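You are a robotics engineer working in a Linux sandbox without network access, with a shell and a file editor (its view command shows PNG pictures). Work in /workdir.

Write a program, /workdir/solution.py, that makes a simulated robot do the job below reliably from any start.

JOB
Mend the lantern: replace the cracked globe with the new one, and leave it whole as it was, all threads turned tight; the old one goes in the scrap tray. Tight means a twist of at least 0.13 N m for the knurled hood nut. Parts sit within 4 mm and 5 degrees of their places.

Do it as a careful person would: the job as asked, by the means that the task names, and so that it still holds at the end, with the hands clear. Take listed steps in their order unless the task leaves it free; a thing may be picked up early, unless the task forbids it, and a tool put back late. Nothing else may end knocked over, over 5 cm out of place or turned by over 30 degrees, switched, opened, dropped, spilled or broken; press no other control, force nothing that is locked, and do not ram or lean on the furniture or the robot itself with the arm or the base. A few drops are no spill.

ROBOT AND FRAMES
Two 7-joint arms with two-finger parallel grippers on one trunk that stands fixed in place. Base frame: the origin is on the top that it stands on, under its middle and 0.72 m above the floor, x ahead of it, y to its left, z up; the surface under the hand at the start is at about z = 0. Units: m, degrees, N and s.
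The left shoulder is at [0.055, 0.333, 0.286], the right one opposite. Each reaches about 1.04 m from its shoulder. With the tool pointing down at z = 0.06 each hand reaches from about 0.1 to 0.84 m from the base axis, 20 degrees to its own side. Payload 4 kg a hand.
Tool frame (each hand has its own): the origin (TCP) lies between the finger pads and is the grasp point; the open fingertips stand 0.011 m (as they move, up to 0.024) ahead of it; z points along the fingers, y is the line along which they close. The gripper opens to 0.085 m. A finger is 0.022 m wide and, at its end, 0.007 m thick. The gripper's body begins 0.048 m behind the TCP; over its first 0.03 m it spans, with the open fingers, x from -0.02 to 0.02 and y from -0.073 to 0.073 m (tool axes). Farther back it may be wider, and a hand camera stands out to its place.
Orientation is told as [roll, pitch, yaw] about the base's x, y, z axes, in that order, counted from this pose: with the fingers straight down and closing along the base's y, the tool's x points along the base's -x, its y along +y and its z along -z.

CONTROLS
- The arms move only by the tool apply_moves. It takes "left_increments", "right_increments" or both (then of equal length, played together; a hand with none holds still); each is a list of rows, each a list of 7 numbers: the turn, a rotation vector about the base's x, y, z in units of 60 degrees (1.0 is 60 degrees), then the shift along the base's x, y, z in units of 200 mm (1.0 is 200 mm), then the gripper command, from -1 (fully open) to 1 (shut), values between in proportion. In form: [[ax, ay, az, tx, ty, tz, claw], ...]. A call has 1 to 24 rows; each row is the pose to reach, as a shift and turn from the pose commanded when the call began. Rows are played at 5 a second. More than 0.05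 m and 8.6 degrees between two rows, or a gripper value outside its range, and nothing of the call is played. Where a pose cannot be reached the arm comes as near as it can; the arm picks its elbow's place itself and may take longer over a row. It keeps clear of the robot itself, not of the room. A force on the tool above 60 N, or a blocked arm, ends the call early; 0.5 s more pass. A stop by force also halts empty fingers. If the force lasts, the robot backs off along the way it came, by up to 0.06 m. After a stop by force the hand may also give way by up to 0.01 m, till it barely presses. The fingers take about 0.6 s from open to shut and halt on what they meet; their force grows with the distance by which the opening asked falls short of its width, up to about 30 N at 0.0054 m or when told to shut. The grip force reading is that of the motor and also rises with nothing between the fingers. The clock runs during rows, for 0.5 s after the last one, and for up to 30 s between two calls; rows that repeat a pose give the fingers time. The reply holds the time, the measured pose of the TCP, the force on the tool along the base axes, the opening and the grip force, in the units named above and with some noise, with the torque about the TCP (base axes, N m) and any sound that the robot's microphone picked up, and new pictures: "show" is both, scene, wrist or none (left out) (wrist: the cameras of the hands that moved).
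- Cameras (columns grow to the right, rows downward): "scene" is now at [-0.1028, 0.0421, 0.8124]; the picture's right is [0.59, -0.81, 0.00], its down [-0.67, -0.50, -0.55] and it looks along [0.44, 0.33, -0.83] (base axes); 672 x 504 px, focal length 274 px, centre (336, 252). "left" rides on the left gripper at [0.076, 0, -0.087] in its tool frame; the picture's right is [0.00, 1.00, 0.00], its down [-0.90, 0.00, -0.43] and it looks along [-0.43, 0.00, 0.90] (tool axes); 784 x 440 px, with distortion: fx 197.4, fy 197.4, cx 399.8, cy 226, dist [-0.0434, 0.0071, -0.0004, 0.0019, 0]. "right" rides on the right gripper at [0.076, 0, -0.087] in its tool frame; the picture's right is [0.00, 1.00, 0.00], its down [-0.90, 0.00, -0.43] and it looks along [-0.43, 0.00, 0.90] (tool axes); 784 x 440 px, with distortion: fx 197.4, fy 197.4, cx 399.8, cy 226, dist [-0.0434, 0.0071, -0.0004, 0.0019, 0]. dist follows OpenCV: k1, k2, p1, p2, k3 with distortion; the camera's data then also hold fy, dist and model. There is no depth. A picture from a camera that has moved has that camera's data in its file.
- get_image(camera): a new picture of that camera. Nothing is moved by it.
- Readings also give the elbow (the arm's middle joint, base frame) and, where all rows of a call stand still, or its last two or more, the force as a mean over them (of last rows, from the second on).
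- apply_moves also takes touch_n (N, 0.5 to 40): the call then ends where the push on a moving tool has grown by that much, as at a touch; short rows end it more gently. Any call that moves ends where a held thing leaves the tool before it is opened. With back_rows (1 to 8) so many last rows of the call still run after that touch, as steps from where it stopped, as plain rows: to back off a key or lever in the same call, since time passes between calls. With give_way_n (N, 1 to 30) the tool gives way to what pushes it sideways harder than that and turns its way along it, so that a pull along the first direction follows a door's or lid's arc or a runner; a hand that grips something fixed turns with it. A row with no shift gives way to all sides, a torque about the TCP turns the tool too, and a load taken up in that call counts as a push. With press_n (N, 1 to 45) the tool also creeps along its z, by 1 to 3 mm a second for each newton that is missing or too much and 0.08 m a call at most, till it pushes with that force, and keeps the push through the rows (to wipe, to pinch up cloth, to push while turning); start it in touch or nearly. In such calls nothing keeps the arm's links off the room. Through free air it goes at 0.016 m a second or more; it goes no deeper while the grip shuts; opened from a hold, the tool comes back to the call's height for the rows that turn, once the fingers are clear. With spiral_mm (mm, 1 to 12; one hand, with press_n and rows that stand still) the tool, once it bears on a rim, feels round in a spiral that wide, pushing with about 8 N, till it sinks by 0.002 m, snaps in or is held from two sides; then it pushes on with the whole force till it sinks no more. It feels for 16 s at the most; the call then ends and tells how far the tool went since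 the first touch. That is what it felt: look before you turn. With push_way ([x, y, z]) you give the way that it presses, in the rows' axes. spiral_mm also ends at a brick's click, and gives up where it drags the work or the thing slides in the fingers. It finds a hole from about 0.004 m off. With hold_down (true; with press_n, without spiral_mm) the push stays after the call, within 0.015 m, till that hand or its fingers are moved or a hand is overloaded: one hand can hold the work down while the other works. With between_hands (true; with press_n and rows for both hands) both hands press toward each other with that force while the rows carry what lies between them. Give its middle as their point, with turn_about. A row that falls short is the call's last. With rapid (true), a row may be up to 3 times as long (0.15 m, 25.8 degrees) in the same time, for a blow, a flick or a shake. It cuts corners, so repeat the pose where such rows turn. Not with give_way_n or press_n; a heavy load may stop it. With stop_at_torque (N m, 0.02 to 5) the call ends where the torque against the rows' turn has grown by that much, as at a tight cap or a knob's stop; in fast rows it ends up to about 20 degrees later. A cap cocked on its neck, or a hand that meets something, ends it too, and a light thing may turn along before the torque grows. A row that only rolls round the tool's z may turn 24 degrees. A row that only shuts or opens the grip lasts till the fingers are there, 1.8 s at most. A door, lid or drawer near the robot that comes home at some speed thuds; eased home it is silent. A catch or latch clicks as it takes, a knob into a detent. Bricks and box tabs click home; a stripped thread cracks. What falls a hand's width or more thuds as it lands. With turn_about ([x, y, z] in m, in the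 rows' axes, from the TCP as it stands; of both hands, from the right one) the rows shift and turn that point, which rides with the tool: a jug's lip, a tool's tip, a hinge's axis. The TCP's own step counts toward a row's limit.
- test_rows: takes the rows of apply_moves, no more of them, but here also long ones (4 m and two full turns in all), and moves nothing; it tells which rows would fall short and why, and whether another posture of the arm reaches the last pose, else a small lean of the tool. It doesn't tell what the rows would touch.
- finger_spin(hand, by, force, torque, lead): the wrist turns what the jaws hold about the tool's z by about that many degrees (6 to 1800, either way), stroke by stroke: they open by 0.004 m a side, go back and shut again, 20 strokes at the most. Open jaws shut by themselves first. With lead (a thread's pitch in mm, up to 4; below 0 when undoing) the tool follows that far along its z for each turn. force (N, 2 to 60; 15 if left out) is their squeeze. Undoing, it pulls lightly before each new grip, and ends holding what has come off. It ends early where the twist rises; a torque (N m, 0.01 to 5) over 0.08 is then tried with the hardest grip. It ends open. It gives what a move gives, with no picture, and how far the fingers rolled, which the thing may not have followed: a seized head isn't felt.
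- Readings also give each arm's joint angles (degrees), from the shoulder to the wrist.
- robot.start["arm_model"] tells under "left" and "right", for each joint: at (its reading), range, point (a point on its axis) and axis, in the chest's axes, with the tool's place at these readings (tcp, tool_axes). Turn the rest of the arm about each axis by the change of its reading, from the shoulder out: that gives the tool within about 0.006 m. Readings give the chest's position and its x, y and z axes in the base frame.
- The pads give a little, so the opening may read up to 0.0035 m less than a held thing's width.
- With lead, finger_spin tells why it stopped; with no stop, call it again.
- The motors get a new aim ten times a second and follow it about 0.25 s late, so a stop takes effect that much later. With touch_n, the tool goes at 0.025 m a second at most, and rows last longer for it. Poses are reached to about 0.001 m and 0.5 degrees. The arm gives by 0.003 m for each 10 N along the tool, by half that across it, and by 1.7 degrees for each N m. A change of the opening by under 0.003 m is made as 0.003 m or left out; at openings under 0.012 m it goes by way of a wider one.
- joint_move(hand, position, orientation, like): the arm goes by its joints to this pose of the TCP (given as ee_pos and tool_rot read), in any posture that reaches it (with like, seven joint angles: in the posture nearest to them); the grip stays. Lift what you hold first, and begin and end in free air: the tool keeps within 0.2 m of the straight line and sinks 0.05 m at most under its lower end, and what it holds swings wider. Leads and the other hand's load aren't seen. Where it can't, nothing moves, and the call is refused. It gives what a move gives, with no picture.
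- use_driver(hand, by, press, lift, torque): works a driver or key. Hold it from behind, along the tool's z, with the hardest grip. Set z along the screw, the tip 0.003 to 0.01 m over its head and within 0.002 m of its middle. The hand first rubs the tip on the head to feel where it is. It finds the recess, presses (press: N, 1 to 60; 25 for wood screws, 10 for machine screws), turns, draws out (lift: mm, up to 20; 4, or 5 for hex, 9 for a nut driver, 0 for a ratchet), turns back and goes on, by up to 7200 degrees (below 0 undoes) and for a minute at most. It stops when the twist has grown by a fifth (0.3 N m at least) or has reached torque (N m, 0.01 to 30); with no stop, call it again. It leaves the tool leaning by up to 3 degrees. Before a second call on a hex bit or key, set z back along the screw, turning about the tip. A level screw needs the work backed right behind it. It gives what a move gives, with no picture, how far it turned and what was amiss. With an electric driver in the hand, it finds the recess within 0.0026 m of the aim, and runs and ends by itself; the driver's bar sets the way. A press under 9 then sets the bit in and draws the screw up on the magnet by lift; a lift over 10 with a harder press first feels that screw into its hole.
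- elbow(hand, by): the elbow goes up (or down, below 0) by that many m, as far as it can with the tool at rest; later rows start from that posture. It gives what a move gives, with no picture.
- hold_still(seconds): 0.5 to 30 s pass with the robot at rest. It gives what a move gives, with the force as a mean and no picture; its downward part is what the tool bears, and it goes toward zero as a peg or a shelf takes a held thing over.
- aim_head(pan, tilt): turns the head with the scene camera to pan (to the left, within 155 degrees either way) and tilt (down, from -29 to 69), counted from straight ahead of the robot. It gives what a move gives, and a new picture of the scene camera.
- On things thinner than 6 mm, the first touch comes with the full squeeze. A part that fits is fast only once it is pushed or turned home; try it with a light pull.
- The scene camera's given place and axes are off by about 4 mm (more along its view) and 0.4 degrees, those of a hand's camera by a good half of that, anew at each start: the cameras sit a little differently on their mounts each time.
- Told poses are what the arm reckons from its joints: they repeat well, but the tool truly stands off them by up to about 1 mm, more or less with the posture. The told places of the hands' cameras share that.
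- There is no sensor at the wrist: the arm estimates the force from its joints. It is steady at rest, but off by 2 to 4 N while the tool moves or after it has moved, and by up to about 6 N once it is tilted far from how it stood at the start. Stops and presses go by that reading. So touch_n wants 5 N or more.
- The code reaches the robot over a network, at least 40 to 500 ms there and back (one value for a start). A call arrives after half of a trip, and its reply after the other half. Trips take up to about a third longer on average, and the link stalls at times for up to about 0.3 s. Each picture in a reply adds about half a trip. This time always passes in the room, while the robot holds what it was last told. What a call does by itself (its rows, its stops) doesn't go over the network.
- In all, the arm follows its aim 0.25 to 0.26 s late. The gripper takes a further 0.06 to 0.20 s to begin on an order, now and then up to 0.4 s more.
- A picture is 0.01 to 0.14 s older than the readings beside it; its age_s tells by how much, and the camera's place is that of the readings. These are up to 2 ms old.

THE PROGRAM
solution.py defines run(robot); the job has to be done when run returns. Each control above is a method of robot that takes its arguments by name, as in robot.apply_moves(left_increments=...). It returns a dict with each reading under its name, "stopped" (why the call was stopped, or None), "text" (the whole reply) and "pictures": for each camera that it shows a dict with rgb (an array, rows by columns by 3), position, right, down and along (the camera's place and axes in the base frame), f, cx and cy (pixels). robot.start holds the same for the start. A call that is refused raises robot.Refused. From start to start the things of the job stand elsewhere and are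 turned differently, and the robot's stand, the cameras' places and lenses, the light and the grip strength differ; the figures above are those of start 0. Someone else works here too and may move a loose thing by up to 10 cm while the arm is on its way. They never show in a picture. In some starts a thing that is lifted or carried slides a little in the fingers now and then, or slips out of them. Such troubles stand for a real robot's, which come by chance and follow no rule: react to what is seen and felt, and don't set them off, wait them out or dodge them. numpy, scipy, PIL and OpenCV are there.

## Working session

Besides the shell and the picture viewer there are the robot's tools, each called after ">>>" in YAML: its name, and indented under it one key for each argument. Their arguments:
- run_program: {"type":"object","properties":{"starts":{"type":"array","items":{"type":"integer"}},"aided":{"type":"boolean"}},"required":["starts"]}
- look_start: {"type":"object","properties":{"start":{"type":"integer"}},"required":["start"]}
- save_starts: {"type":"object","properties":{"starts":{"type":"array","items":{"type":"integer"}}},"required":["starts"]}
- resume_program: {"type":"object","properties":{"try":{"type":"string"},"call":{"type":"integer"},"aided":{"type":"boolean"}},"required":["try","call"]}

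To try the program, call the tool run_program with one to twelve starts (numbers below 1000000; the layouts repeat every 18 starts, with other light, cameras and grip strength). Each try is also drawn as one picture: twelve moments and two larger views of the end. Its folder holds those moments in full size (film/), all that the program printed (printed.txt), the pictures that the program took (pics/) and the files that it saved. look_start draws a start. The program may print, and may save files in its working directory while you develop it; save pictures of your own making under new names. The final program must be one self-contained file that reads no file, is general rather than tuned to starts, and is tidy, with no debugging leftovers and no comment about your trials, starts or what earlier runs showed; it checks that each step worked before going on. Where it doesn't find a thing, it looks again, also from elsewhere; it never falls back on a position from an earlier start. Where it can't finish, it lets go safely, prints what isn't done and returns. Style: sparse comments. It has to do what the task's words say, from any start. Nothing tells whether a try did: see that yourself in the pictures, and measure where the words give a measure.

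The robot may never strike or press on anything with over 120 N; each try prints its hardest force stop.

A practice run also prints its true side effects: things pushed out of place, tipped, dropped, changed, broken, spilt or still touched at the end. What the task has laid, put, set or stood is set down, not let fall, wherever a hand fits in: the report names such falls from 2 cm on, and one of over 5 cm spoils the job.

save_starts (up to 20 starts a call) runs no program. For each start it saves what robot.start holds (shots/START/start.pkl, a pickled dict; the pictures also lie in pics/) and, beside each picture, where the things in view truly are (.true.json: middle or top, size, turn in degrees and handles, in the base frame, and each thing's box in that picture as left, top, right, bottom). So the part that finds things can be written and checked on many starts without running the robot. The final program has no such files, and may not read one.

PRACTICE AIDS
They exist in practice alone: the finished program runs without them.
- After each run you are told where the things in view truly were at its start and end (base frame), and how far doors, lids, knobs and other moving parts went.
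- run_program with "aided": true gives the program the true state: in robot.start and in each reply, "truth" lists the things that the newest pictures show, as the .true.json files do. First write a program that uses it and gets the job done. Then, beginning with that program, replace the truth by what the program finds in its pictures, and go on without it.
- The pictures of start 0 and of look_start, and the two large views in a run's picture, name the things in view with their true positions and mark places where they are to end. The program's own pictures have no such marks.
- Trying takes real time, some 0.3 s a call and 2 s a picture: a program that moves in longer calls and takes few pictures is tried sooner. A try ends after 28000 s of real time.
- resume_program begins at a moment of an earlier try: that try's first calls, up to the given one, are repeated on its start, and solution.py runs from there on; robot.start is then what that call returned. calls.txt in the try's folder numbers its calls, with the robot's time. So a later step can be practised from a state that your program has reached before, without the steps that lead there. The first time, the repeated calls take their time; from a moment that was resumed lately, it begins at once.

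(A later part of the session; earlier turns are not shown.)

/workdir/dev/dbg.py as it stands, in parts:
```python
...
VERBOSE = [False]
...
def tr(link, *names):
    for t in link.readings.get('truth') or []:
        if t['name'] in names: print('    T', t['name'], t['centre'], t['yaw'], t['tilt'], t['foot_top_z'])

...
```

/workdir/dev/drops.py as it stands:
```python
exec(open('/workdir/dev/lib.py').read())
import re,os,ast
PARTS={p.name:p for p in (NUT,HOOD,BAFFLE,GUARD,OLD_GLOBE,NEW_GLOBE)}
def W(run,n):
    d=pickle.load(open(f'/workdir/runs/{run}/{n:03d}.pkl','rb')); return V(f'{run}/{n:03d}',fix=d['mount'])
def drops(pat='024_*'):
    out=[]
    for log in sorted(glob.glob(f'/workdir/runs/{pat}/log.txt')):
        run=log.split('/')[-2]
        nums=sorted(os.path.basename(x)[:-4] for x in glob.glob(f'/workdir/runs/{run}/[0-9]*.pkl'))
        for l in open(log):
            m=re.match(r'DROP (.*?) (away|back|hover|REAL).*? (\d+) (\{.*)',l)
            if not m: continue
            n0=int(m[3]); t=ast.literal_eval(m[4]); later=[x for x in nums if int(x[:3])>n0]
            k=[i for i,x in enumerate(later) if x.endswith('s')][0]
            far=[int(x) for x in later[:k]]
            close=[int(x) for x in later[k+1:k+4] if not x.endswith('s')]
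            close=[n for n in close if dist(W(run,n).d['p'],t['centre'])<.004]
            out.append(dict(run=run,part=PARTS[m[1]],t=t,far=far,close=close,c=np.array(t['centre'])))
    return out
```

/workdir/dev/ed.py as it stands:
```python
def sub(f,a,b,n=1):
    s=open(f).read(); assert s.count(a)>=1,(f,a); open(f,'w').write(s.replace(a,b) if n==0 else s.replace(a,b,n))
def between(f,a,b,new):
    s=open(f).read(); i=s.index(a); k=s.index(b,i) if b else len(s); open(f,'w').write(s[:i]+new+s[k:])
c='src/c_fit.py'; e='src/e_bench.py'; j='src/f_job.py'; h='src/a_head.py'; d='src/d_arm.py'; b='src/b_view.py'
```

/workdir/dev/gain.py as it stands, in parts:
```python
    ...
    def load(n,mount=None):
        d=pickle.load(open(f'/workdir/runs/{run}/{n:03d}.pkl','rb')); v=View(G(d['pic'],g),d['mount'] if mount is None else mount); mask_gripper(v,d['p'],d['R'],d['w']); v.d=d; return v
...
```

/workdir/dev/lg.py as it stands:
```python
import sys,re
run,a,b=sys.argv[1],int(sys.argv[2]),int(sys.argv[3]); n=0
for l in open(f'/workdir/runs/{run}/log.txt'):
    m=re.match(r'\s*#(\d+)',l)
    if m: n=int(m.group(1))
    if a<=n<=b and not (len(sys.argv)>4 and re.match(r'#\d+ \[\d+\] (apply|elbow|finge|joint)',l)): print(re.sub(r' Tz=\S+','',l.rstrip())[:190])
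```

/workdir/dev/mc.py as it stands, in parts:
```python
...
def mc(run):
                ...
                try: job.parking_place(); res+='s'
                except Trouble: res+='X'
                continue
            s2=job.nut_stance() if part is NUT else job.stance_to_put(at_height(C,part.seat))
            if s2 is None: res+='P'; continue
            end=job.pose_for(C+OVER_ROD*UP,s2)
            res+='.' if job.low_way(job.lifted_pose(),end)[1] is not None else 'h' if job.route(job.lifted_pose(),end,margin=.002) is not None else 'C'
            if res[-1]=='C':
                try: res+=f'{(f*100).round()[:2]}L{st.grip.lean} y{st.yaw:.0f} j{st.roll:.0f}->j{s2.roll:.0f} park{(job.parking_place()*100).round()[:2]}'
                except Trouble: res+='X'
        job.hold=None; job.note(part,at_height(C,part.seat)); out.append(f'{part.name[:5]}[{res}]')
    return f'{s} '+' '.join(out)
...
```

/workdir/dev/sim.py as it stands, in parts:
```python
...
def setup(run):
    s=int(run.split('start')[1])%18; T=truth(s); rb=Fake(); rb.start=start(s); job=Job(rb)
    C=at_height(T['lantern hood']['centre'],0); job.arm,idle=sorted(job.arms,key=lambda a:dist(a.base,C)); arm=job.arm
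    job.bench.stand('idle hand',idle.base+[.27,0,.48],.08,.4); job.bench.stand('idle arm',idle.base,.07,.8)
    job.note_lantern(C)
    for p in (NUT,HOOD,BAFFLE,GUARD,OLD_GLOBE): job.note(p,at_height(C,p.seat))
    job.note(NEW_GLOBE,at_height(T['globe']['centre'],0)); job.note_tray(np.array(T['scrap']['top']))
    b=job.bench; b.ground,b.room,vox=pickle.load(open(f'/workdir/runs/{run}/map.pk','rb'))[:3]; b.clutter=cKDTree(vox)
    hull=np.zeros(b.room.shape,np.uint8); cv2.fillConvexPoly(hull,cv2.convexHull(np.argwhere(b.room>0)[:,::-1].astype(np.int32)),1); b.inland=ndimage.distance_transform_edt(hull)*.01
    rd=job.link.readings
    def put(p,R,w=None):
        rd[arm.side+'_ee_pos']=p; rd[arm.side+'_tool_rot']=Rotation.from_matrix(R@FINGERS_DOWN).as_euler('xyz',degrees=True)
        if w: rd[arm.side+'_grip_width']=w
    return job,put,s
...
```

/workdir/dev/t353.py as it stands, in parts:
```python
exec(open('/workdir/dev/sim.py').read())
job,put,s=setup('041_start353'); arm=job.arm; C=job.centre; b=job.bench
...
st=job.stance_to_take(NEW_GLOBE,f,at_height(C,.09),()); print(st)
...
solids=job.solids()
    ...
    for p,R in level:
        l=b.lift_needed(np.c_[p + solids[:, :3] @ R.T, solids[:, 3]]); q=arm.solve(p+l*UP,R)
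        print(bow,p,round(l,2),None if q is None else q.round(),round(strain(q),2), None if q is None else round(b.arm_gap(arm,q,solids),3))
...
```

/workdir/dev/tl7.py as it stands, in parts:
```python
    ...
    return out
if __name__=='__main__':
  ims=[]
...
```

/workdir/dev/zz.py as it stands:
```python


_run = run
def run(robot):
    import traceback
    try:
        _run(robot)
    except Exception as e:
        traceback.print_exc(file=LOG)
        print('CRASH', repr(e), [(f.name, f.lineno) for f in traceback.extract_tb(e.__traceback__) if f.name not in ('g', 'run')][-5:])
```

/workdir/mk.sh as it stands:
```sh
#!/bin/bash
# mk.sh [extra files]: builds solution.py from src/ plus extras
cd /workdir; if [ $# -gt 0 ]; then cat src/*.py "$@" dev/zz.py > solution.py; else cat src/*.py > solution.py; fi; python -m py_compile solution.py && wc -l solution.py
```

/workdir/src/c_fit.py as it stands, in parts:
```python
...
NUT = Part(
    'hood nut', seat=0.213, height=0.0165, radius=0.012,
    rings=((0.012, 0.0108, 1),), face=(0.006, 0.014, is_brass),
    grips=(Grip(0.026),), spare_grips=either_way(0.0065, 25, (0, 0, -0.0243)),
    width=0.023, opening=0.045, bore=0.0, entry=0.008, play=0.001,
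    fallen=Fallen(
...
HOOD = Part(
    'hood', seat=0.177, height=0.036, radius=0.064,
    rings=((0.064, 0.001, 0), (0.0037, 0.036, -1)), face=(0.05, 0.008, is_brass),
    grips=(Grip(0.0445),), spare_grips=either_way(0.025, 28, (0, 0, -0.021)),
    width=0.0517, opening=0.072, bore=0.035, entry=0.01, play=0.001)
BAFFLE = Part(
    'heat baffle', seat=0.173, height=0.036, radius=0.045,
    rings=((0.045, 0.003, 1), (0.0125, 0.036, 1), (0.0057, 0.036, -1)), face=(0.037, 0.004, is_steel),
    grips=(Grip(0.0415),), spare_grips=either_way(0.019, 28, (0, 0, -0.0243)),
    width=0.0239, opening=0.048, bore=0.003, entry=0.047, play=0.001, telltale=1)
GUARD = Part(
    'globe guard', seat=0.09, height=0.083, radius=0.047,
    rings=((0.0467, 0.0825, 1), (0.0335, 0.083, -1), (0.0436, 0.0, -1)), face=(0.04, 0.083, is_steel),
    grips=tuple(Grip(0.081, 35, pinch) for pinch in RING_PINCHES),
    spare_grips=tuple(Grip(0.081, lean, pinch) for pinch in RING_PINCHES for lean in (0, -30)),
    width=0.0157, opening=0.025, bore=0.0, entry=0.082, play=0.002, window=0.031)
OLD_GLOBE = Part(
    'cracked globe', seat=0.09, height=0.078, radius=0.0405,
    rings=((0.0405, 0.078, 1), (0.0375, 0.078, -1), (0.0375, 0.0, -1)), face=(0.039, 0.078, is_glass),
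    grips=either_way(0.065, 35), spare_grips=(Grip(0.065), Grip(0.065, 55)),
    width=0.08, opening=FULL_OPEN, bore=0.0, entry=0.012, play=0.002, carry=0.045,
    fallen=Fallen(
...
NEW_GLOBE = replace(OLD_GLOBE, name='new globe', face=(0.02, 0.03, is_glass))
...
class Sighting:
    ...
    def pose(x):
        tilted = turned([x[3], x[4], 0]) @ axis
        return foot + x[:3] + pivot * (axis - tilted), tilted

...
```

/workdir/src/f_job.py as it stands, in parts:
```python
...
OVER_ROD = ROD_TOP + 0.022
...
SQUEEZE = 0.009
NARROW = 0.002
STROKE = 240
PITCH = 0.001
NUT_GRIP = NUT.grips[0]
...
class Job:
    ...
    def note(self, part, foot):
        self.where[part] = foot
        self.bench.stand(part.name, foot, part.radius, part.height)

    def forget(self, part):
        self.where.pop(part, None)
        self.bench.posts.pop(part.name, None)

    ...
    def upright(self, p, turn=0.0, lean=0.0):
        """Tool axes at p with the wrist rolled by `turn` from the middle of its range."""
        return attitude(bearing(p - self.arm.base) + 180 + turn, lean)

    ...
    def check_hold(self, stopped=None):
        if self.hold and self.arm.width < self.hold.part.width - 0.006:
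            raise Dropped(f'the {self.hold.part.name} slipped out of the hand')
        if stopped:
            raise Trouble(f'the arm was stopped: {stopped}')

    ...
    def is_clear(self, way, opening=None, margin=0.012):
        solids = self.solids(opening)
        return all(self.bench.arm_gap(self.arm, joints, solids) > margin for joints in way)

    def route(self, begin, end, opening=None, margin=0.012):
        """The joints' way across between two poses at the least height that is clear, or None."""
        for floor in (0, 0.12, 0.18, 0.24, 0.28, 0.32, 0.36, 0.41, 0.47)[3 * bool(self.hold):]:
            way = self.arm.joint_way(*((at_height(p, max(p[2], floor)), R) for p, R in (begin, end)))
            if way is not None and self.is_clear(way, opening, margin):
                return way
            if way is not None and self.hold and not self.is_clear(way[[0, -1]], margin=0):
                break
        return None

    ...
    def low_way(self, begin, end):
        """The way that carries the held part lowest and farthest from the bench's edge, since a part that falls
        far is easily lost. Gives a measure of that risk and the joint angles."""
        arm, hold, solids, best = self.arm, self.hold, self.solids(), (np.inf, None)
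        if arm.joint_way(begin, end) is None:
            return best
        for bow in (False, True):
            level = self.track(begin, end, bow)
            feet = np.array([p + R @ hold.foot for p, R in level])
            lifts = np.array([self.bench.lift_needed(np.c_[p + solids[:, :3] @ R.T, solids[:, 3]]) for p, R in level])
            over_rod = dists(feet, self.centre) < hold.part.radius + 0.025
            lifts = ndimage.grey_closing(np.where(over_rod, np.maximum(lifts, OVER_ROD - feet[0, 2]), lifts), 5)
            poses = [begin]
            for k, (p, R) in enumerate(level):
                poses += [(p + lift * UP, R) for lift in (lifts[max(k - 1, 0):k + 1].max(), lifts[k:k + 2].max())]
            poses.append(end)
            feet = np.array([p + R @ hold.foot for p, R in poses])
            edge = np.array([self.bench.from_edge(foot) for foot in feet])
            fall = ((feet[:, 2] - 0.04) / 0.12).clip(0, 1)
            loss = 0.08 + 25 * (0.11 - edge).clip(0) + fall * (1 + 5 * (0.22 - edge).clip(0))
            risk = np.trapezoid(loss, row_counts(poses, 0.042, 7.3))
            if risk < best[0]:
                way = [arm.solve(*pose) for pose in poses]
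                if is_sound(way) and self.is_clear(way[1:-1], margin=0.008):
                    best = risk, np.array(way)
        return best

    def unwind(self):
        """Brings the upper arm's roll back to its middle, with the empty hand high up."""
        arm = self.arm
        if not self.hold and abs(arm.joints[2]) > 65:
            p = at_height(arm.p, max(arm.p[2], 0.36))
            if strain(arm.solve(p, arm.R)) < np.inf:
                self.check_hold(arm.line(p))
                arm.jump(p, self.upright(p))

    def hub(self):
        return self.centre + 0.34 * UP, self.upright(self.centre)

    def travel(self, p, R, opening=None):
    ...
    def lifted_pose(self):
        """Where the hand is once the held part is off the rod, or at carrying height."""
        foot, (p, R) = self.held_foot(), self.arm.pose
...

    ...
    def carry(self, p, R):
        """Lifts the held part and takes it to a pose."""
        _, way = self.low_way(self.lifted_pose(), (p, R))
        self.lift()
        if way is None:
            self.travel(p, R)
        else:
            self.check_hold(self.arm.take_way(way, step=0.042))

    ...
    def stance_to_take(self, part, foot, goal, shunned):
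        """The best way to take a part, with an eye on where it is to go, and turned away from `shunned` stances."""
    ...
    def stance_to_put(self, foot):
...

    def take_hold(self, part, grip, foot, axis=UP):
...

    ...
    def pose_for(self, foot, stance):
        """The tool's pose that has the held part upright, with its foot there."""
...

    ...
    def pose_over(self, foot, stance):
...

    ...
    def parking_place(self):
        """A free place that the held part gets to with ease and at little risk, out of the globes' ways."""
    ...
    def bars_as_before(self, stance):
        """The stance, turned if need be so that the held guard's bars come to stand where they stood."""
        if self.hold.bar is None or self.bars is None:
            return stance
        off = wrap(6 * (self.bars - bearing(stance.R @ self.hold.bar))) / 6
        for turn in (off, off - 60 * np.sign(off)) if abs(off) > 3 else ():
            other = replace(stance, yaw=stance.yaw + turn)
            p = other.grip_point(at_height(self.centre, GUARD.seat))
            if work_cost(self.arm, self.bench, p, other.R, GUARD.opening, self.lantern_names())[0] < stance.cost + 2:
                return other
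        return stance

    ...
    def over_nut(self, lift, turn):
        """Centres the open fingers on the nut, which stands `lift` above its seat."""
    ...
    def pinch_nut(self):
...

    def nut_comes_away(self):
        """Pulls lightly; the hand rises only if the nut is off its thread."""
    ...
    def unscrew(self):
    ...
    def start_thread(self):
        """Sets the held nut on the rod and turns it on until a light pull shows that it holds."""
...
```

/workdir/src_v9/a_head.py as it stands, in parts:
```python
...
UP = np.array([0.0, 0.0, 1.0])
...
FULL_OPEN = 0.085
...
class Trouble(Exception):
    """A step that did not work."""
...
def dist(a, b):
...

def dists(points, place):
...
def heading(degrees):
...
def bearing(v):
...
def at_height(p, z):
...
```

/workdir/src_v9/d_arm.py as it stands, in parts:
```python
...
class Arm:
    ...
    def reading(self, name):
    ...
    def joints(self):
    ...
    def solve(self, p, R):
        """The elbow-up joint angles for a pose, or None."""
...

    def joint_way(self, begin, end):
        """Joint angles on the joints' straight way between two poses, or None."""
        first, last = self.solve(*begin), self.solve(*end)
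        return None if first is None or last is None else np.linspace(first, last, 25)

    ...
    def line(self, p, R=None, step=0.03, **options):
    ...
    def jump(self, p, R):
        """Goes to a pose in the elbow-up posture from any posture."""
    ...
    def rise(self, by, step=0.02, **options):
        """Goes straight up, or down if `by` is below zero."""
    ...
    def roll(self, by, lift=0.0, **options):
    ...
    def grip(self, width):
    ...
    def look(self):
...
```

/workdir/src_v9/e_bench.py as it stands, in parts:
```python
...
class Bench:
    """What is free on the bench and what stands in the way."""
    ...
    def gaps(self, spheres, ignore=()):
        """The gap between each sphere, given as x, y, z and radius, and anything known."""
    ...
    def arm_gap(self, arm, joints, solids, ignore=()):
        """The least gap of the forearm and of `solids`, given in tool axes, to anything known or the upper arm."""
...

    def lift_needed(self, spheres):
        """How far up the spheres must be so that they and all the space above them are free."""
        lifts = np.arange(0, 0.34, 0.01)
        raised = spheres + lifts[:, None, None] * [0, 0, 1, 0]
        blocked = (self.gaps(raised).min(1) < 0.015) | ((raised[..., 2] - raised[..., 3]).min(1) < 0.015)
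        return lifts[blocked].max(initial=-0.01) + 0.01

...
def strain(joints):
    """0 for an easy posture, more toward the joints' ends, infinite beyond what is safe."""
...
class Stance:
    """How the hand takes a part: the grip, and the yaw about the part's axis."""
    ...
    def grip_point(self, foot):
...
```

```bash
cd /workdir && python - <<'EOF'
exec(open('/workdir/dev/ed.py').read())
sub(d,'''    def joint_way(self, begin, end):''','''    def at_stop(self, joints):
        """Whether a joint other than the wrist's roll is at the end of its range."""
        return bool(np.any(np.abs(joints[:6]) > self.limits[:6, 1] - 1.5))

    def joint_way(self, begin, end):''')
sub(j,'''            if way is not None and self.is_clear(way, opening, margin):
                return way
            if way is not None and self.hold and not self.is_clear(way[[0, -1]], margin=0):
                break
''','''            if way is None or any(p[2] < floor and self.arm.at_stop(way[k]) for k, (p, _) in ((0, begin), (-1, end))):
                continue
            if self.is_clear(way, opening, margin):
                return way
            if self.hold and not self.is_clear(way[[0, -1]], margin=0):
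                break
''')
sub(e,'''    def lift_needed(self, spheres):''','''    def lift_needed(self, spheres, margin):''')
sub(e,"(self.gaps(raised).min(1) < 0.015)","(self.gaps(raised).min(1) < margin)")
sub(j,'''        if arm.joint_way(begin, end) is None:
            return best
''','''        direct = arm.joint_way(begin, end)
        if direct is None:
            return best
        least_gap = np.clip(self.bench.arm_gap(arm, direct[0], solids) - 0.002, 0, 0.008)
''')
sub(j,'''            lifts = np.array([self.bench.lift_needed(np.c_[p + solids[:, :3] @ R.T, solids[:, 3]]) for p, R in level])
''','''            margins = np.minimum(NARROW + 0.3 * dists(feet, feet[0]), 0.015)
            lifts = np.array([self.bench.lift_needed(np.c_[p + solids[:, :3] @ R.T, solids[:, 3]], margin)
                              for (p, R), margin in zip(level, margins)])
''')
sub(j,"self.is_clear(way[1:-1], margin=0.008)","self.is_clear(way[1:-1], margin=least_gap)")
between(j,'    def unwind(self):','    def hub(self):','''    def unwind(self):
        """Brings the upper arm's roll back to its middle, high up; with a part in the hand, only if it is stuck."""
        arm = self.arm
        if abs(arm.joints[2]) > 65 and (arm.at_stop(arm.joints) or not self.hold):
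            p, R = at_height(arm.p, max(arm.p[2], 0.36)), arm.R
            if strain(arm.solve(p, R)) < np.inf:
                with suppress(Trouble):
                    arm.line(p)
                if arm.p[2] > 0.3:
                    arm.jump(p, R if self.hold else self.upright(p))

''')
sub(j,'''        """Lifts the held part and takes it to a pose."""
''','''        """Lifts the held part and takes it to a pose."""
        self.unwind()
''')
sub(j,"if abs(off) > 3 else ()","if abs(off) > 1.5 else ()")
EOF
sed -i 's/b.lift_needed(np.c_\[p + solids\[:, :3\] @ R.T, solids\[:, 3\]\])/b.lift_needed(np.c_[p + solids[:, :3] @ R.T, solids[:, 3]],.015)/' dev/t353.py
cat > dev/mc2.py <<'EOF'
exec(open('/workdir/dev/sim.py').read())
from multiprocessing import Pool
def mc(run):
    job,put,s=setup(run); arm=job.arm; C=job.centre; b=job.bench; out=[]
    def grab(part,goal=None):
        foot=job.where[part]; st=job.stance_to_take(part,foot,goal,())
        if part is NUT and foot[2]>.1: st=Stance(NUT_GRIP,bearing(C-arm.base)+180+120)
        put(st.grip_point(foot),st.R,part.width); job.take_hold(part,st.grip,foot)
    T={t['name']:t for t in pickle.load(open(sorted(glob.glob(f'/workdir/runs/{run}/0[0-9][0-9]s.pkl'))[0],'rb'))['truth'] or []}
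    if 'globe' in T: job.note(NEW_GLOBE,at_height(T['globe']['centre'],0))
    for part in (NUT,HOOD,BAFFLE,GUARD,OLD_GLOBE):
        grab(part,job.tray if part is OLD_GLOBE else None); foot=job.tray if part is OLD_GLOBE else job.parking_place(); job.hold=None; job.note(part,foot)
    for part in (NEW_GLOBE,):
        f0=job.where[part]; res=''
        for r,a in [(r,a) for r in (.06,.095) for a in range(0,360,20)]:
            f=f0+r*heading(a); job.forget(part); job.hold=None
            col,row=np.round((f-b.ground[0,0])[:2]/.01).astype(int).clip(0,len(b.ground)-1)
            if b.room[row,col]<part.radius+.005 or any(dist(f,q)<r+part.radius+.003 for n,(q,r,h) in b.posts.items() if n not in('idle hand','idle arm') and q[2]<.19): continue
            job.note(part,f); put(C+.262*UP,job.upright(C),part.opening); at=f'{(f*100).round()[:2]}'
            try: st=job.stance_to_take(part,f,at_height(C,part.seat),())
            except Trouble: st=None
            if st is None: res+='S'+at; continue
            put(st.grip_point(f),st.R,part.width); job.take_hold(part,st.grip,f)
            def park():
                try: foot=job.parking_place()
                except Trouble: return 'X'+at
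                return 'p' if job.low_way(job.lifted_pose(),job.pose_over(foot,job.stance_to_put(foot)))[1] is not None else 'H'+at
            if st.grip not in part.grips: res+='s'+park(); continue
            s2=job.stance_to_put(at_height(C,part.seat))
            if s2 is None: res+='P'+park(); continue
            end=job.pose_for(C+OVER_ROD*UP,s2)
            res+='.' if job.low_way(job.lifted_pose(),end)[1] is not None else 'h'+at if job.route(job.lifted_pose(),end,margin=.002) is not None else 'C'+park()
        out.append(f'{(f0*100).round()[:2]} {res}')
    return f'{s} '+' '.join(out)
runs={}
for f in sorted(glob.glob('/workdir/runs/0[34][0-9]*/map.pk')):
    r=f.split('/')[-2]
    if r[:3] in ('031','032','040','041'): runs[int(r.split('start')[1])%18]=r
if __name__=='__main__':
    with Pool(2) as P:
        for l in P.imap(mc,[runs[int(a)] for a in sys.argv[1:]] or [runs[s] for s in sorted(runs)]): print(l,flush=True)
EOF
nproc; time timeout 560 python dev/mc2.py 11 0 3 7 14 17
```

```text
2
11 [12. 15.] .h[18. 17.]................h[22. 15.]S[14. 24.].............
0 [15. 19.] S[14. 25.]..........h[20. 15.]...........
3 [15. 17.] ...............S[14. 26.]...........
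7 [10. 12.] ................spspsp.......CpCp.
14 [12. 17.] ...................S[14. 26.]...........
17 [ 3. 15.] .....CpCpCpCpCpCpCpS[4. 9.].......CX[ 1. 24.]CpCpCH[-6. 18.]CH[-7. 15.]Cp...
real	7m2.914s
user	8m54.546s
sys	0m0.240s
```

```bash
cd /workdir && cat > dev/e14.py <<'EOF'


_ln = Bench.lift_needed
Bench.lift_needed = lambda self, spheres, margin: _ln(self, spheres, 0.015)
_route = Job.route
def _old_route(self, *a, **k):
    self.arm.at_stop = lambda joints: False
    try: return _route(self, *a, **k)
    finally: del self.arm.at_stop
Job.route = _old_route
EOF
./mk.sh dev/dbg.py dev/e14.py; awk 'length>120' src/*.py
```

```text
1916 solution.py
```

>>> run_program:
  starts: [353]
  aided: true

```text
start 353: the program ran to its end; ended at 967 s after 417 calls; force stops 0; side effects: none; picture: runs/042_start353/film.png
truly, at the start (base frame, m): globe middle [0.125, 0.147, 0.039], turned 74.0 degrees; globe guard middle [0.255, 0.283, 0.132], turned -135.0 degrees; lantern hood middle [0.255, 0.283, 0.195], turned -135.0 degrees; knurled hood nut middle [0.255, 0.283, 0.221], turned -135.0 degrees; cracked globe middle [0.255, 0.283, 0.129], turned -135.0 degrees; scrap top [0.453, 0.509, 0.004], turned -135.0 degrees; lantern leaflet middle [0.341, -0.003, 0.133], turned -120.0 degrees; storm lantern middle [0.256, 0.285, 0.11], turned -135.0 degrees
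truly, at the end (base frame, m): globe middle [0.254, 0.283, 0.129], turned 131.0 degrees; globe guard middle [0.254, 0.283, 0.132], turned 60.0 degrees; lantern hood middle [0.254, 0.283, 0.195], turned 62.0 degrees; knurled hood nut middle [0.253, 0.283, 0.221], turned -71.0 degrees; cracked globe middle [0.452, 0.51, 0.043], turned 86.0 degrees; scrap top [0.453, 0.509, 0.004], turned -135.0 degrees; storm lantern middle [0.252, 0.281, 0.11], turned 62.0 degrees; lantern leaflet middle [0.341, -0.003, 0.133], turned -120.0 degrees
#101 [264] stopped in row 4 (left hand): the held thing left the tool
TROUBLE the hood nut slipped out of the hand
#120 [300] hunt(hood nut,[254.2,283.4,243.4]) -> None at [254.4,284.4,219.5]
#416 [964] tighten() -> True
The lantern is mended.
```

```bash
cd /workdir && python - <<'EOF'
import pickle,glob
prev=None
for f in sorted(glob.glob('/workdir/runs/042_start353/[0-9][0-9][0-9].pkl')):
    T={t['name']:t for t in pickle.load(open(f,'rb'))['truth'] or []}
    g=lambda n:(T[n]['yaw'] if n in T else None)
    now=(g('storm lantern'),g('globe guard'),g('knurled hood nut'))
    if now!=prev: print(f[-7:-4],now)
    prev=now
EOF
python dev/lg.py 042_start353 96 150 | cut -c1-200
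```

```text
005 (-135.0, -135.0, -135.0)
023 (None, -135.0, -135.0)
029 (-135.0, -135.0, -135.0)
108 (-135.0, -135.0, 97.0)
135 (63.0, 63.0, -54.0)
146 (63.0, 63.0, -53.0)
173 (63.0, 62.0, -53.0)
191 (None, 113.0, -53.0)
197 (63.0, 113.0, -53.0)
262 (None, 113.0, -53.0)
275 (63.0, 57.0, -53.0)
280 (63.0, 60.0, -53.0)
356 (63.0, 60.0, -51.0)
371 (63.0, 61.0, 46.0)
402 (63.0, 60.0, 53.0)
#96 [246] apply l p=[254.4,282.8,245.9] r=[0.1,0.4,-73.8] F=[0.0,1.6,1.4] w=35.6 q=[-30,-13,-34,127,-7,64,-106]
#97 [251] apply l p=[254.7,282.8,245.8] r=[0.2,0.2,46.1] F=[-0.3,1.4,0.9] w=35.6 q=[16,-11,2,128,0,63,120]
#98 [252] apply l p=[254.6,283.0,245.9] r=[0.1,0.2,46.2] F=[-0.6,1.6,1.0] w=24.0 q=[16,-11,2,128,0,63,120]
#99 [257] apply l p=[254.2,282.9,246.8] r=[0.4,0.2,-73.5] F=[-0.5,1.4,0.7] w=24.0 q=[-28,-13,-33,127,-7,64,-107]
   #100 T knurled hood nut [0.255, 0.283, 0.231] yaw 101.0 tilt 0
#100 [259] apply l p=[255.0,283.0,249.2] r=[0.4,0.2,-73.7] F=[-0.9,1.2,-0.4] w=24.0 q=[-28,-13,-32,127,-7,64,-107]
#100 [259] nut_comes_away() -> True
#100 [259] unscrew() -> None
#100 [259] parking_place() -> [474.0,343.1,0.0]
   #101 T knurled hood nut [0.255, 0.283, 0.227] yaw 97.0 tilt 0
#101 [264] apply l p=[254.2,283.4,269.4] r=[0.4,0.2,-73.7] F=[-0.1,1.1,-0.6] w=14.4 q=[-28,-15,-31,124,-8,69,-106] stopped in row 4 (left hand): the held thing left the tool
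TROUBLE the hood nut slipped out of the hand
#102 [265] apply l p=[254.2,283.4,269.3] r=[0.4,0.2,-73.7] F=[-0.1,0.8,-0.2] w=45.6 q=[-28,-15,-31,124,-8,69,-106]
#103 [267] apply l p=[254.2,283.2,300.2] r=[0.5,0.2,-73.7] F=[-0.2,1.5,0.2] w=45.6 q=[-28,-17,-29,119,-8,75,-104]
#104 [268] apply l p=[254.0,283.2,299.7] r=[0.4,0.2,-73.7] F=[-0.1,1.2,0.2] w=60.4 q=[-28,-17,-29,119,-8,75,-104]
#104 [268] back_away(hood nut) -> None
#105 [270] elbow l p=[253.8,283.3,299.6] r=[0.4,0.2,-73.7] F=[-0.2,1.3,0.5] w=60.4 q=[-1,-14,-11,120,-2,74,-115] left hand out of reach, approached as far as the arm can: row 1
#106 [272] apply l p=[271.8,278.3,306.3] r=[1.9,0.3,-94.8] F=[-0.6,1.7,1.7] w=60.4 q=[3,-13,-8,118,-2,74,-96]
#107 [276] apply l p=[351.6,260.4,340.8] r=[0.0,9.5,166.5] F=[-0.7,1.5,-0.2] w=60.4 q=[18,-8,4,109,1,70,0]
#109 [279] apply l p=[350.5,55.2,339.8] r=[0.1,15.0,-163.8] F=[0.0,1.0,0.3] w=60.4 q=[47,8,-8,94,16,74,-75]
#111 [283] apply l p=[486.9,225.4,340.1] r=[0.0,25.1,166.7] F=[-0.1,1.5,0.5] w=60.4 q=[13,1,-1,105,0,49,0]
#113 [286] apply l p=[444.2,445.0,339.4] r=[0.2,15.1,136.4] F=[-0.7,0.7,0.4] w=60.4 q=[-32,8,-4,93,-14,74,74]
#115 [290] apply l p=[351.5,259.2,340.0] r=[-0.2,9.8,56.3] F=[0.9,2.4,1.5] w=60.4 q=[-16,2,-22,99,-8,83,120]
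#117 [292] apply l p=[350.7,259.9,339.4] r=[3.7,7.7,78.2] F=[0.1,1.3,0.8] w=60.4 q=[-15,2,-21,99,-6,83,96]
#118 [296] apply l p=[346.7,260.6,336.2] r=[-1.6,-4.5,177.0] F=[-0.9,1.2,0.6] w=60.4 q=[-6,2,-21,99,2,84,-12]
#119 [300] apply l p=[352.3,259.9,339.8] r=[0.2,9.7,-83.3] F=[-1.9,2.0,1.7] w=60.4 q=[3,2,-20,99,9,84,-121]
#120 [300] follow_lantern((V,V,V)) -> None C [254.0,283.1,0.0]
#120 [300] hunt(hood nut,[254.2,283.4,243.4]) -> None at [254.4,284.4,219.5]
#121 [306] apply l p=[352.0,260.0,339.7] r=[0.2,9.7,-83.5] F=[-2.0,1.9,1.5] w=45.6 q=[3,2,-20,99,9,84,-121]
#122 [310] apply l p=[310.1,273.0,311.6] r=[-5.5,-1.3,176.0] F=[0.0,0.2,2.0] w=45.6 q=[2,-4,-15,110,4,77,-14]
#123 [314] apply l p=[267.1,281.7,281.1] r=[0.6,-0.8,75.0] F=[0.8,1.2,1.7] w=45.6 q=[8,-11,-5,121,0,70,92]
#124 [315] apply l p=[253.5,282.9,270.8] r=[0.1,-0.2,46.7] F=[-0.3,1.7,1.9] w=45.6 q=[13,-13,-1,124,0,68,120]
#125 [315] sight(hood,[254.0,283.1,177.0],0.0200) -> [254.7,284.5,177.0]
#126 [318] apply l p=[254.7,284.1,258.3] r=[-0.1,0.0,46.2] F=[-0.3,1.5,2.4] w=45.6 q=[13,-12,0,126,0,66,121]
#127 [320] apply l p=[254.1,283.9,257.6] r=[-0.1,0.0,46.2] F=[0.3,1.3,1.6] w=45.6 q=[13,-12,0,126,0,66,121]
#128 [322] apply l p=[254.2,283.6,246.0] r=[-0.1,0.1,46.3] F=[-0.2,0.9,2.7] w=45.6 q=[13,-11,0,128,0,63,121]
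#128 [322] over_nut(0.0070,-120.0000) -> None C [254.3,283.8,0.0]
#129 [323] apply l p=[254.6,283.3,246.2] r=[-0.2,0.0,46.2] F=[1.2,-0.7,2.5] w=23.6 q=[13,-11,0,128,0,63,121]
   #130 T cracked globe [0.253, 0.284, 0.129] yaw 58.0 tilt 0
   #130 T storm lantern [0.253, 0.281, 0.11] yaw 63.0 tilt 0
#130 [328] apply l p=[253.4,284.2,246.1] r=[0.0,0.3,-74.0] F=[-2.7,0.6,1.3] w=23.6 q=[-31,-13,-34,127,-8,64,-105]
   #131 T knurled hood nut [0.255, 0.283, 0.231] yaw -62.0 tilt 0
#131 [330] apply l p=[254.0,283.6,249.7] r=[0.0,0.2,-73.7] F=[0.1,-0.1,-0.2] w=23.6 q=[-31,-13,-34,127,-8,65,-105]
#131 [330] nut_comes_away() -> True
#131 [330] unscrew() -> None
#131 [330] parking_place() -> [534.0,283.1,0.0]
   #132 T knurled hood nut [0.254, 0.284, 0.25] yaw -62.0 tilt 0
#132 [335] apply l p=[253.5,284.4,269.0] r=[0.0,0.2,-73.7] F=[-0.2,0.8,0.4] w=23.6 q=[-33,-15,-34,124,-9,69,-103]
#133 [337] elbow l p=[253.6,284.4,268.7] r=[-0.1,0.2,-73.7] F=[-0.5,1.6,1.0] w=23.6 q=[-6,-13,-15,124,-3,68,-113] left hand out of reach, approached as far as the arm can: row 1
   #134 T knurled hood nut [0.534, 0.282, 0.037] yaw -54.0 tilt 0
#134 [340] apply l p=[533.9,283.1,55.7] r=[-0.2,0.2,-65.6] F=[-1.8,0.1,1.0] w=23.6 q=[-1,41,-10,99,10,41,-128]
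#135 [340] look_in_hand() -> <[534.7,282.9,30.0] t0.5 s0.79> foot [-0.6,0.7,25.7] ax [0.2,0.0,-57.3]
#136 [342] apply l p=[533.8,282.6,57.0] r=[0.4,-0.6,-65.6] F=[-0.6,0.4,0.9] w=23.6 q=[-1,41,-10,100,10,40,-128]
   #137 T knurled hood nut [0.534, 0.282, 0.008] yaw -54.0 tilt 0
#137 [345] apply l p=[533.5,282.7,27.3] r=[0.3,-0.5,-65.7] F=[0.2,1.4,3.0] w=23.2 q=[0,44,-9,101,10,36,-128] stopped in row 9 (left hand): TOUCH
   #138 T knurled hood nut [0.534, 0.282, 0.013] yaw -54.0 tilt 0
#138 [346] apply l p=[533.2,282.9,31.6] r=[0.3,-0.5,-65.6] F=[-0.1,0.7,0.9] w=23.2 q=[0,43,-9,100,10,36,-128]
   #139 T knurled hood nut [0.535, 0.282, 0.008] yaw -54.0 tilt 0
#139 [347] apply l p=[534.1,282.7,27.2] r=[0.3,-0.5,-65.6] F=[-0.3,0.8,2.6] w=23.2 q=[0,44,-9,100,10,36,-128] stopped in row 3 (left hand): TOUCH
#139 [347] feel_down(0.0313,0.0120) -> 0.0015
#140 [349] apply l p=[534.1,282.7,27.2] r=[0.3,-0.5,-65.6] F=[-0.1,0.8,2.3] w=45.2 q=[0,44,-9,100,10,36,-128]
#141 [350] apply l p=[534.1,283.0,67.5] r=[0.4,-0.6,-65.7] F=[-0.6,1.4,1.2] w=45.2 q=[-1,40,-9,99,8,41,-127]
#141 [350] set_down([534.0,283.1,0.0]) -> True
#141 [350] put_aside(hood nut) -> True
#141 [350] stance_to_take(hood,[254.3,283.8,177.0],None,()) -> St(167,0.0,0)
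#142 [353] apply l p=[533.5,283.0,180.4] r=[0.4,-0.6,-65.6] F=[-1.2,1.0,1.2] w=45.2 q=[-2,30,-11,92,6,58,-125]
#143 [354] apply l p=[533.5,282.9,179.9] r=[0.4,-0.5,-65.6] F=[-1.2,0.9,1.4] w=72.4 q=[-2,30,-11,92,6,58,-125]
#144 [356] apply l p=[475.4,276.4,213.1] r=[0.3,-0.2,-94.3] F=[0.5,2.1,1.8] w=72.4 q=[-6,22,-18,100,8,60,-100]
#145 [359] apply l p=[254.3,283.2,251.0] r=[-0.1,0.4,166.5] F=[0.2,-0.2,2.1] w=72.4 q=[-19,-13,-25,127,-6,64,11]
#146 [359] sight(hood,[254.3,283.8,177.0],0.0200) -> [253.7,282.8,177.0]
#147 [362] apply l p=[253.7,283.4,251.5] r=[0.1,-0.2,166.6] F=[0.5,1.0,1.6] w=72.4 q=[-19,-12,-25,126,-6,65,10]
#148 [364] apply l p=[253.6,282.5,251.7] r=[0.1,-0.1,166.6] F=[0.8,0.7,1.5] w=72.4 q=[-19,-12,-25,126,-6,65,10]
#149 [364] sight(hood,[253.7,282.8,177.0],0.0200) -> [253.6,282.8,177.0]
#149 [364] close_in(hood,St(167,0.0,0),0.0300) -> True
#150 [367] apply l p=[253.8,282.7,221.6] r=[0.2,-0.2,166.6] F=[-0.9,1.3,2.3] w=72.4 q=[-19,-9,-27,131,-5,58,8]
#150 [367] feel_down(0.0302,0) -> None
```

```bash
cd /workdir && grep -E "^#(8[5-9]|9[0-9]|12[89]|13[01]) .*apply" runs/042_start353/log.txt | sed -E 's/q=.*\]//' | cut -c1-150; grep -E "T knurled" runs/042_start353/log.txt | head -20; grep -l "hunt(hood nut.*,2[12][0-9]\.[0-9]\]$" runs/*/log.txt; grep -h "hunt(hood nut.*,2[12][0-9]\.[0-9]\]$" runs/*/log.txt
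```

```text
#85 [218] apply l p=[254.6,282.6,244.5] r=[0.1,0.2,46.0] F=[0.2,1.5,1.2] Tz=0.01 w=34.8 
#86 [220] apply l p=[254.4,283.0,244.6] r=[0.1,0.2,46.1] F=[0.1,1.0,1.1] Tz=-0.02 w=23.6 
#87 [225] apply l p=[254.2,282.8,245.2] r=[0.2,0.2,-73.7] F=[0.1,0.6,0.9] Tz=-0.07 w=23.6 
#88 [226] apply l p=[254.1,282.9,245.3] r=[0.2,0.2,-73.8] F=[1.3,0.5,-8.7] Tz=-0.06 w=23.6 
#89 [228] apply l p=[254.2,282.8,245.2] r=[0.2,0.3,-73.8] F=[-0.9,0.8,0.8] Tz=-0.08 w=23.6 
#90 [229] apply l p=[254.2,282.8,245.2] r=[0.2,0.3,-73.8] F=[-0.1,0.6,0.8] Tz=-0.06 w=35.6 
#91 [234] apply l p=[254.5,282.6,245.2] r=[0.1,0.2,46.1] F=[0.3,0.9,2.1] Tz=-0.09 w=35.6 
#92 [236] apply l p=[254.3,282.9,245.2] r=[0.2,0.2,46.3] F=[-0.2,1.1,2.4] Tz=-0.07 w=22.4 
#93 [241] apply l p=[254.3,282.8,245.8] r=[0.1,0.4,-73.6] F=[0.5,1.3,1.3] Tz=0.02 w=22.4 
#94 [243] apply l p=[254.1,282.9,245.9] r=[0.1,0.4,-73.8] F=[1.6,1.1,-7.7] Tz=0.02 w=22.4 
#95 [244] apply l p=[254.3,282.8,245.9] r=[0.1,0.4,-73.8] F=[-0.6,1.8,1.3] Tz=0.03 w=22.4 
#96 [246] apply l p=[254.4,282.8,245.9] r=[0.1,0.4,-73.8] F=[0.0,1.6,1.4] Tz=0.0 w=35.6 
#97 [251] apply l p=[254.7,282.8,245.8] r=[0.2,0.2,46.1] F=[-0.3,1.4,0.9] Tz=0.1 w=35.6 
#98 [252] apply l p=[254.6,283.0,245.9] r=[0.1,0.2,46.2] F=[-0.6,1.6,1.0] Tz=0.08 w=24.0 
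#99 [257] apply l p=[254.2,282.9,246.8] r=[0.4,0.2,-73.5] F=[-0.5,1.4,0.7] Tz=-0.03 w=24.0 
#128 [322] apply l p=[254.2,283.6,246.0] r=[-0.1,0.1,46.3] F=[-0.2,0.9,2.7] Tz=0.08 w=45.6 
#129 [323] apply l p=[254.6,283.3,246.2] r=[-0.2,0.0,46.2] F=[1.2,-0.7,2.5] Tz=0.03 w=23.6 
#130 [328] apply l p=[253.4,284.2,246.1] r=[0.0,0.3,-74.0] F=[-2.7,0.6,1.3] Tz=-0.28 w=23.6 
#131 [330] apply l p=[254.0,283.6,249.7] r=[0.0,0.2,-73.7] F=[0.1,-0.1,-0.2] Tz=-0.01 w=23.6 
   #51 T knurled hood nut [0.255, 0.283, 0.223] yaw -15.0 tilt 0
   #69 T knurled hood nut [0.255, 0.283, 0.225] yaw -18.0 tilt 0
   #87 T knurled hood nut [0.255, 0.283, 0.227] yaw -18.0 tilt 0
   #100 T knurled hood nut [0.255, 0.283, 0.231] yaw 101.0 tilt 0
   #101 T knurled hood nut [0.255, 0.283, 0.227] yaw 97.0 tilt 0
   #131 T knurled hood nut [0.255, 0.283, 0.231] yaw -62.0 tilt 0
   #132 T knurled hood nut [0.254, 0.284, 0.25] yaw -62.0 tilt 0
   #134 T knurled hood nut [0.534, 0.282, 0.037] yaw -54.0 tilt 0
   #137 T knurled hood nut [0.534, 0.282, 0.008] yaw -54.0 tilt 0
   #138 T knurled hood nut [0.534, 0.282, 0.013] yaw -54.0 tilt 0
   #139 T knurled hood nut [0.535, 0.282, 0.008] yaw -54.0 tilt 0
   #353 T knurled hood nut [0.535, 0.281, 0.028] yaw -53.0 tilt 0
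   #354 T knurled hood nut [0.535, 0.282, 0.038] yaw -53.0 tilt 0
   #355 T knurled hood nut [0.254, 0.284, 0.251] yaw -51.0 tilt 0
   #357 T knurled hood nut [0.254, 0.283, 0.245] yaw -51.0 tilt 1
   #358 T knurled hood nut [0.253, 0.284, 0.238] yaw -51.0 tilt 0
   #359 T knurled hood nut [0.254, 0.284, 0.233] yaw -51.0 tilt 0
   #360 T knurled hood nut [0.254, 0.284, 0.227] yaw -51.0 tilt 0
   #380 T knurled hood nut [0.254, 0.283, 0.225] yaw -68.0 tilt 0
   #392 T knurled hood nut [0.254, 0.283, 0.223] yaw -68.0 tilt 0
runs/042_start353/log.txt
#120 [300] hunt(hood nut,[254.2,283.4,243.4]) -> None at [254.4,284.4,219.5]
```

```bash
cd /workdir && python - <<'EOF'
import glob,re
for f in sorted(glob.glob('/workdir/runs/0[234]*/log.txt')):
    y=[float(v) for v in re.findall(r'T storm lantern \[.*?\] yaw (\S+)',open(f).read())]
    if y:
        d=max(min(abs((v-a+180)%360-180) for a in (45,135,-135,-45)) for v in y)
        if d>3: print(f.split('/')[-2],y[:8])
EOF
sed -n 125,135p runs/042_start353/calls.txt | cut -c1-200
```

```text
024_start55 [166.0]
024_start57 [23.0]
024_start59 [-109.0]
024_start60 [150.0]
042_start353 [63.0]
125 315.8 s get_image
126 318.1 s apply_moves
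127 320.1 s apply_moves
128 321.6 s apply_moves
129 323.1 s apply_moves
130 328.3 s apply_moves
131 329.7 s apply_moves
132 335.1 s apply_moves
133 337.1 s elbow
134 340.5 s apply_moves
135 340.9 s get_image
```

```bash
cd /workdir && for s in 55 57 59 60; do echo == $s; grep -B4 -A1 "T storm lantern" runs/024_start$s/log.txt | sed -E 's/q=\[.*\]//' | cut -c1-130 | head -8; done
cat > dev/e15.py <<'EOF'


def run(robot):
    job = Job(robot); arm = job.arm = job.arms[0]
    arm.claw = 1 - 2 * (NUT.width - SQUEEZE) / FULL_OPEN
    VERBOSE[0] = True
    print(arm.p * 1000, arm.width)
    print('away', job.nut_comes_away(), arm.p * 1000, arm.reading('force'))
    arm.rise(0.01, step=0.002)
    print(arm.p * 1000, arm.reading('force')); arm.look(); tr(job.link, 'knurled hood nut', 'storm lantern', 'lantern hood')
EOF
./mk.sh dev/dbg.py dev/e15.py
```

```text
== 55
#126 [274] apply l p=[310.5,141.5,251.9] r=[-0.1,0.0,23.4] F=[0.9,-1.4,2.2] Tz=-0.19 w=45.2 
#127 [276] apply l p=[310.4,141.5,238.9] r=[0.0,0.0,23.4] F=[1.0,1.5,0.2] Tz=-0.06 w=45.2 
#127 [276] over_nut(0.0005,-120.0000) -> None C [311.0,141.7,0.0]
#128 [277] apply l p=[310.4,141.7,239.2] r=[0.0,0.0,23.4] F=[0.0,2.3,0.0] Tz=-0.13 w=23.6 
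   #129 T storm lantern [0.313, 0.14, 0.11] yaw 166.0 tilt 0
#129 [282] apply l p=[310.3,141.4,239.2] r=[-0.1,0.2,-96.8] F=[-1.9,1.5,-0.1] Tz=-0.14 w=23.2 
== 57
#133 [268] apply l p=[253.6,284.1,239.0] r=[-0.1,0.0,46.9] F=[-0.4,-1.8,0.3] Tz=0.02 w=45.1 
#133 [268] over_nut(0.0005,-120.0000) -> None C [253.7,283.5,0.0]
#134 [269] apply l p=[254.0,283.7,239.1] r=[-0.2,0.0,46.8] F=[1.0,-2.6,1.0] Tz=-0.02 w=23.5 
   #135 T knurled hood nut [0.254, 0.282, 0.229] yaw 126.0 tilt 0
   #135 T storm lantern [0.252, 0.281, 0.11] yaw 23.0 tilt 0
#135 [275] apply l p=[253.8,283.7,240.7] r=[-0.1,0.1,-73.1] F=[0.1,-0.7,-0.5] Tz=-0.28 w=22.4 
== 59
#119 [239] apply l p=[120.3,120.0,239.5] r=[0.0,0.1,-13.7] F=[-0.5,-0.4,-0.1] Tz=-0.11 w=45.1 
#119 [239] over_nut(0.0005,-120.0000) -> None C [120.2,120.0,0.0]
#120 [240] apply l p=[120.4,120.3,239.6] r=[0.0,0.1,-13.7] F=[-0.2,0.4,0.6] Tz=-0.12 w=24.0 
   #121 T knurled hood nut [0.12, 0.119, 0.228] yaw 146.0 tilt 0
   #121 T storm lantern [0.12, 0.121, 0.11] yaw -109.0 tilt 0
#121 [245] apply l p=[120.2,118.9,240.3] r=[0.2,0.2,-133.8] F=[-0.9,-1.0,-0.9] Tz=-0.07 w=23.7 
== 60
#123 [287] apply l p=[381.5,212.5,251.8] r=[0.2,0.0,40.1] F=[-2.1,1.0,2.7] Tz=-0.01 w=44.9 
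#124 [288] apply l p=[381.4,212.5,239.5] r=[0.2,-0.1,40.1] F=[-1.7,0.9,1.9] Tz=0.07 w=45.2 
#124 [288] over_nut(0.0005,-120.0000) -> None C [381.7,212.4,0.0]
#125 [290] apply l p=[381.6,212.4,239.4] r=[0.2,-0.1,40.1] F=[-1.4,0.5,2.0] Tz=0.05 w=23.1 
   #126 T storm lantern [0.384, 0.21, 0.11] yaw 150.0 tilt 0
#126 [295] apply l p=[381.3,212.0,239.2] r=[0.0,-0.1,-80.3] F=[-3.4,-0.7,0.4] Tz=-0.25 w=22.8 
1916 solution.py
```

>>> resume_program:
  try: "042_start353"
  call: 129
  aided: true

```text
start 353: the program ran to its end; ended at 327 s after 3 calls; force stops 0; side effects: sl nut is still touched; picture: runs/043_start353/film.png
truly, at the start (base frame, m): globe middle [0.125, 0.147, 0.039], turned 74.0 degrees; globe guard middle [0.255, 0.283, 0.132], turned -135.0 degrees; lantern hood middle [0.255, 0.283, 0.195], turned -135.0 degrees; knurled hood nut middle [0.255, 0.283, 0.221], turned -135.0 degrees; cracked globe middle [0.255, 0.283, 0.129], turned -135.0 degrees; scrap top [0.453, 0.509, 0.004], turned -135.0 degrees; lantern leaflet middle [0.341, -0.003, 0.133], turned -120.0 degrees; storm lantern middle [0.256, 0.285, 0.11], turned -135.0 degrees
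truly, at the end (base frame, m): globe middle [0.125, 0.147, 0.039], turned 74.0 degrees; globe guard middle [0.255, 0.283, 0.132], turned -135.0 degrees; lantern hood middle [0.255, 0.284, 0.195], turned -135.0 degrees; knurled hood nut middle [0.254, 0.284, 0.24], turned 98.0 degrees; cracked globe middle [0.255, 0.283, 0.129], turned -135.0 degrees; scrap top [0.453, 0.509, 0.004], turned -135.0 degrees; storm lantern middle [0.257, 0.285, 0.11], turned -135.0 degrees; lantern leaflet middle [0.341, -0.003, 0.133], turned -120.0 degrees; scrap tray middle [0.453, 0.509, 0.015], turned -135.0 degrees
[254.5 283.6 246.4] 0.0236
#1 [324]
away True [253.6 283.8 249.1] [0.1 1.1 0.7]
#2 [326]
[254.  283.6 259.2] [-0.3  0.4  0.3]
    T lantern hood [0.255, 0.284, 0.195] -135.0 0 [0.177, 0.213]
    T knurled hood nut [0.254, 0.284, 0.24] 98.0 0 [0.232, 0.248]
    T storm lantern [0.257, 0.285, 0.11] -135.0 0 [0.0, 0.221]
```

```bash
cd /workdir && python - <<'EOF'
exec(open('/workdir/dev/ed.py').read())
between(j,'    def unscrew(self):','    def start_thread(self):','''    def unscrew(self):
        """Undoes the nut stroke by stroke. One that lies loose on the rod is not turned, as it could jam."""
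        arm, turns = self.arm, 0.0
        self.over_nut(self.where[NUT][2] - NUT.seat + 0.0005, -STROKE / 2)
        self.pinch_nut()
        while not self.nut_comes_away():
            if turns > 12:
                raise Trouble('the hood nut did not come off')
            if turns:
                arm.grip(0.035)
                self.check_hold(arm.roll(-STROKE))
                self.pinch_nut()
            self.check_hold(arm.roll(STROKE, lift=PITCH * STROKE / 360))
            turns += STROKE / 360
        self.turns = max(self.turns, turns)
        self.take_hold(NUT, NUT_GRIP, arm.p - NUT_GRIP.height * UP)

''')
EOF
cat dev/e13.py | head -40; grep -E "calibrate|measure_rod" runs/041_start353/log.txt | cut -c1-220
```

```text
def run(robot):
    job = Job(robot)
    near, _ = job.find_lantern()
    arm = job.arm
    def rep(tag):
        q = arm.solve(arm.p, arm.R); e = arm.forward(q)[2][3]
        print(tag, f"t {job.link.readings['time']:.0f}", arm.joints.round().astype(int).tolist(), 'dev', round(float(np.linalg.norm(e - arm.reading('elbow'))), 3), (arm.p * 1000).round(1).tolist())
    for k in range(2):
        for turn, lean, out in ((140, 35, 0), (0, 0, 0.2), (-140, 35, 0), (-60, 35, 0.1), (100, 0, 0)):
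            p = near + 0.36 * UP + out * unit(near - arm.base)
            try: arm.swing(p, job.upright(p, turn, lean))
            except Trouble as e: print(e)
            rep(f'{turn} {lean}')
            if k == 1:
                r = job.link.call('elbow', hand=arm.side, by=0.3); rep('   elbow')
    print(r['text'][-300:])
#15 [37] calibrate([255.4,285.0,0.0]) -> ([254.0,283.0,177.0],(V,V,V)) mount [1.1,-2.19,2.42,-0.45,0.24,-0.07]
#180 [437] measure_rod() -> None C [253.6,283.0,0.0]
```

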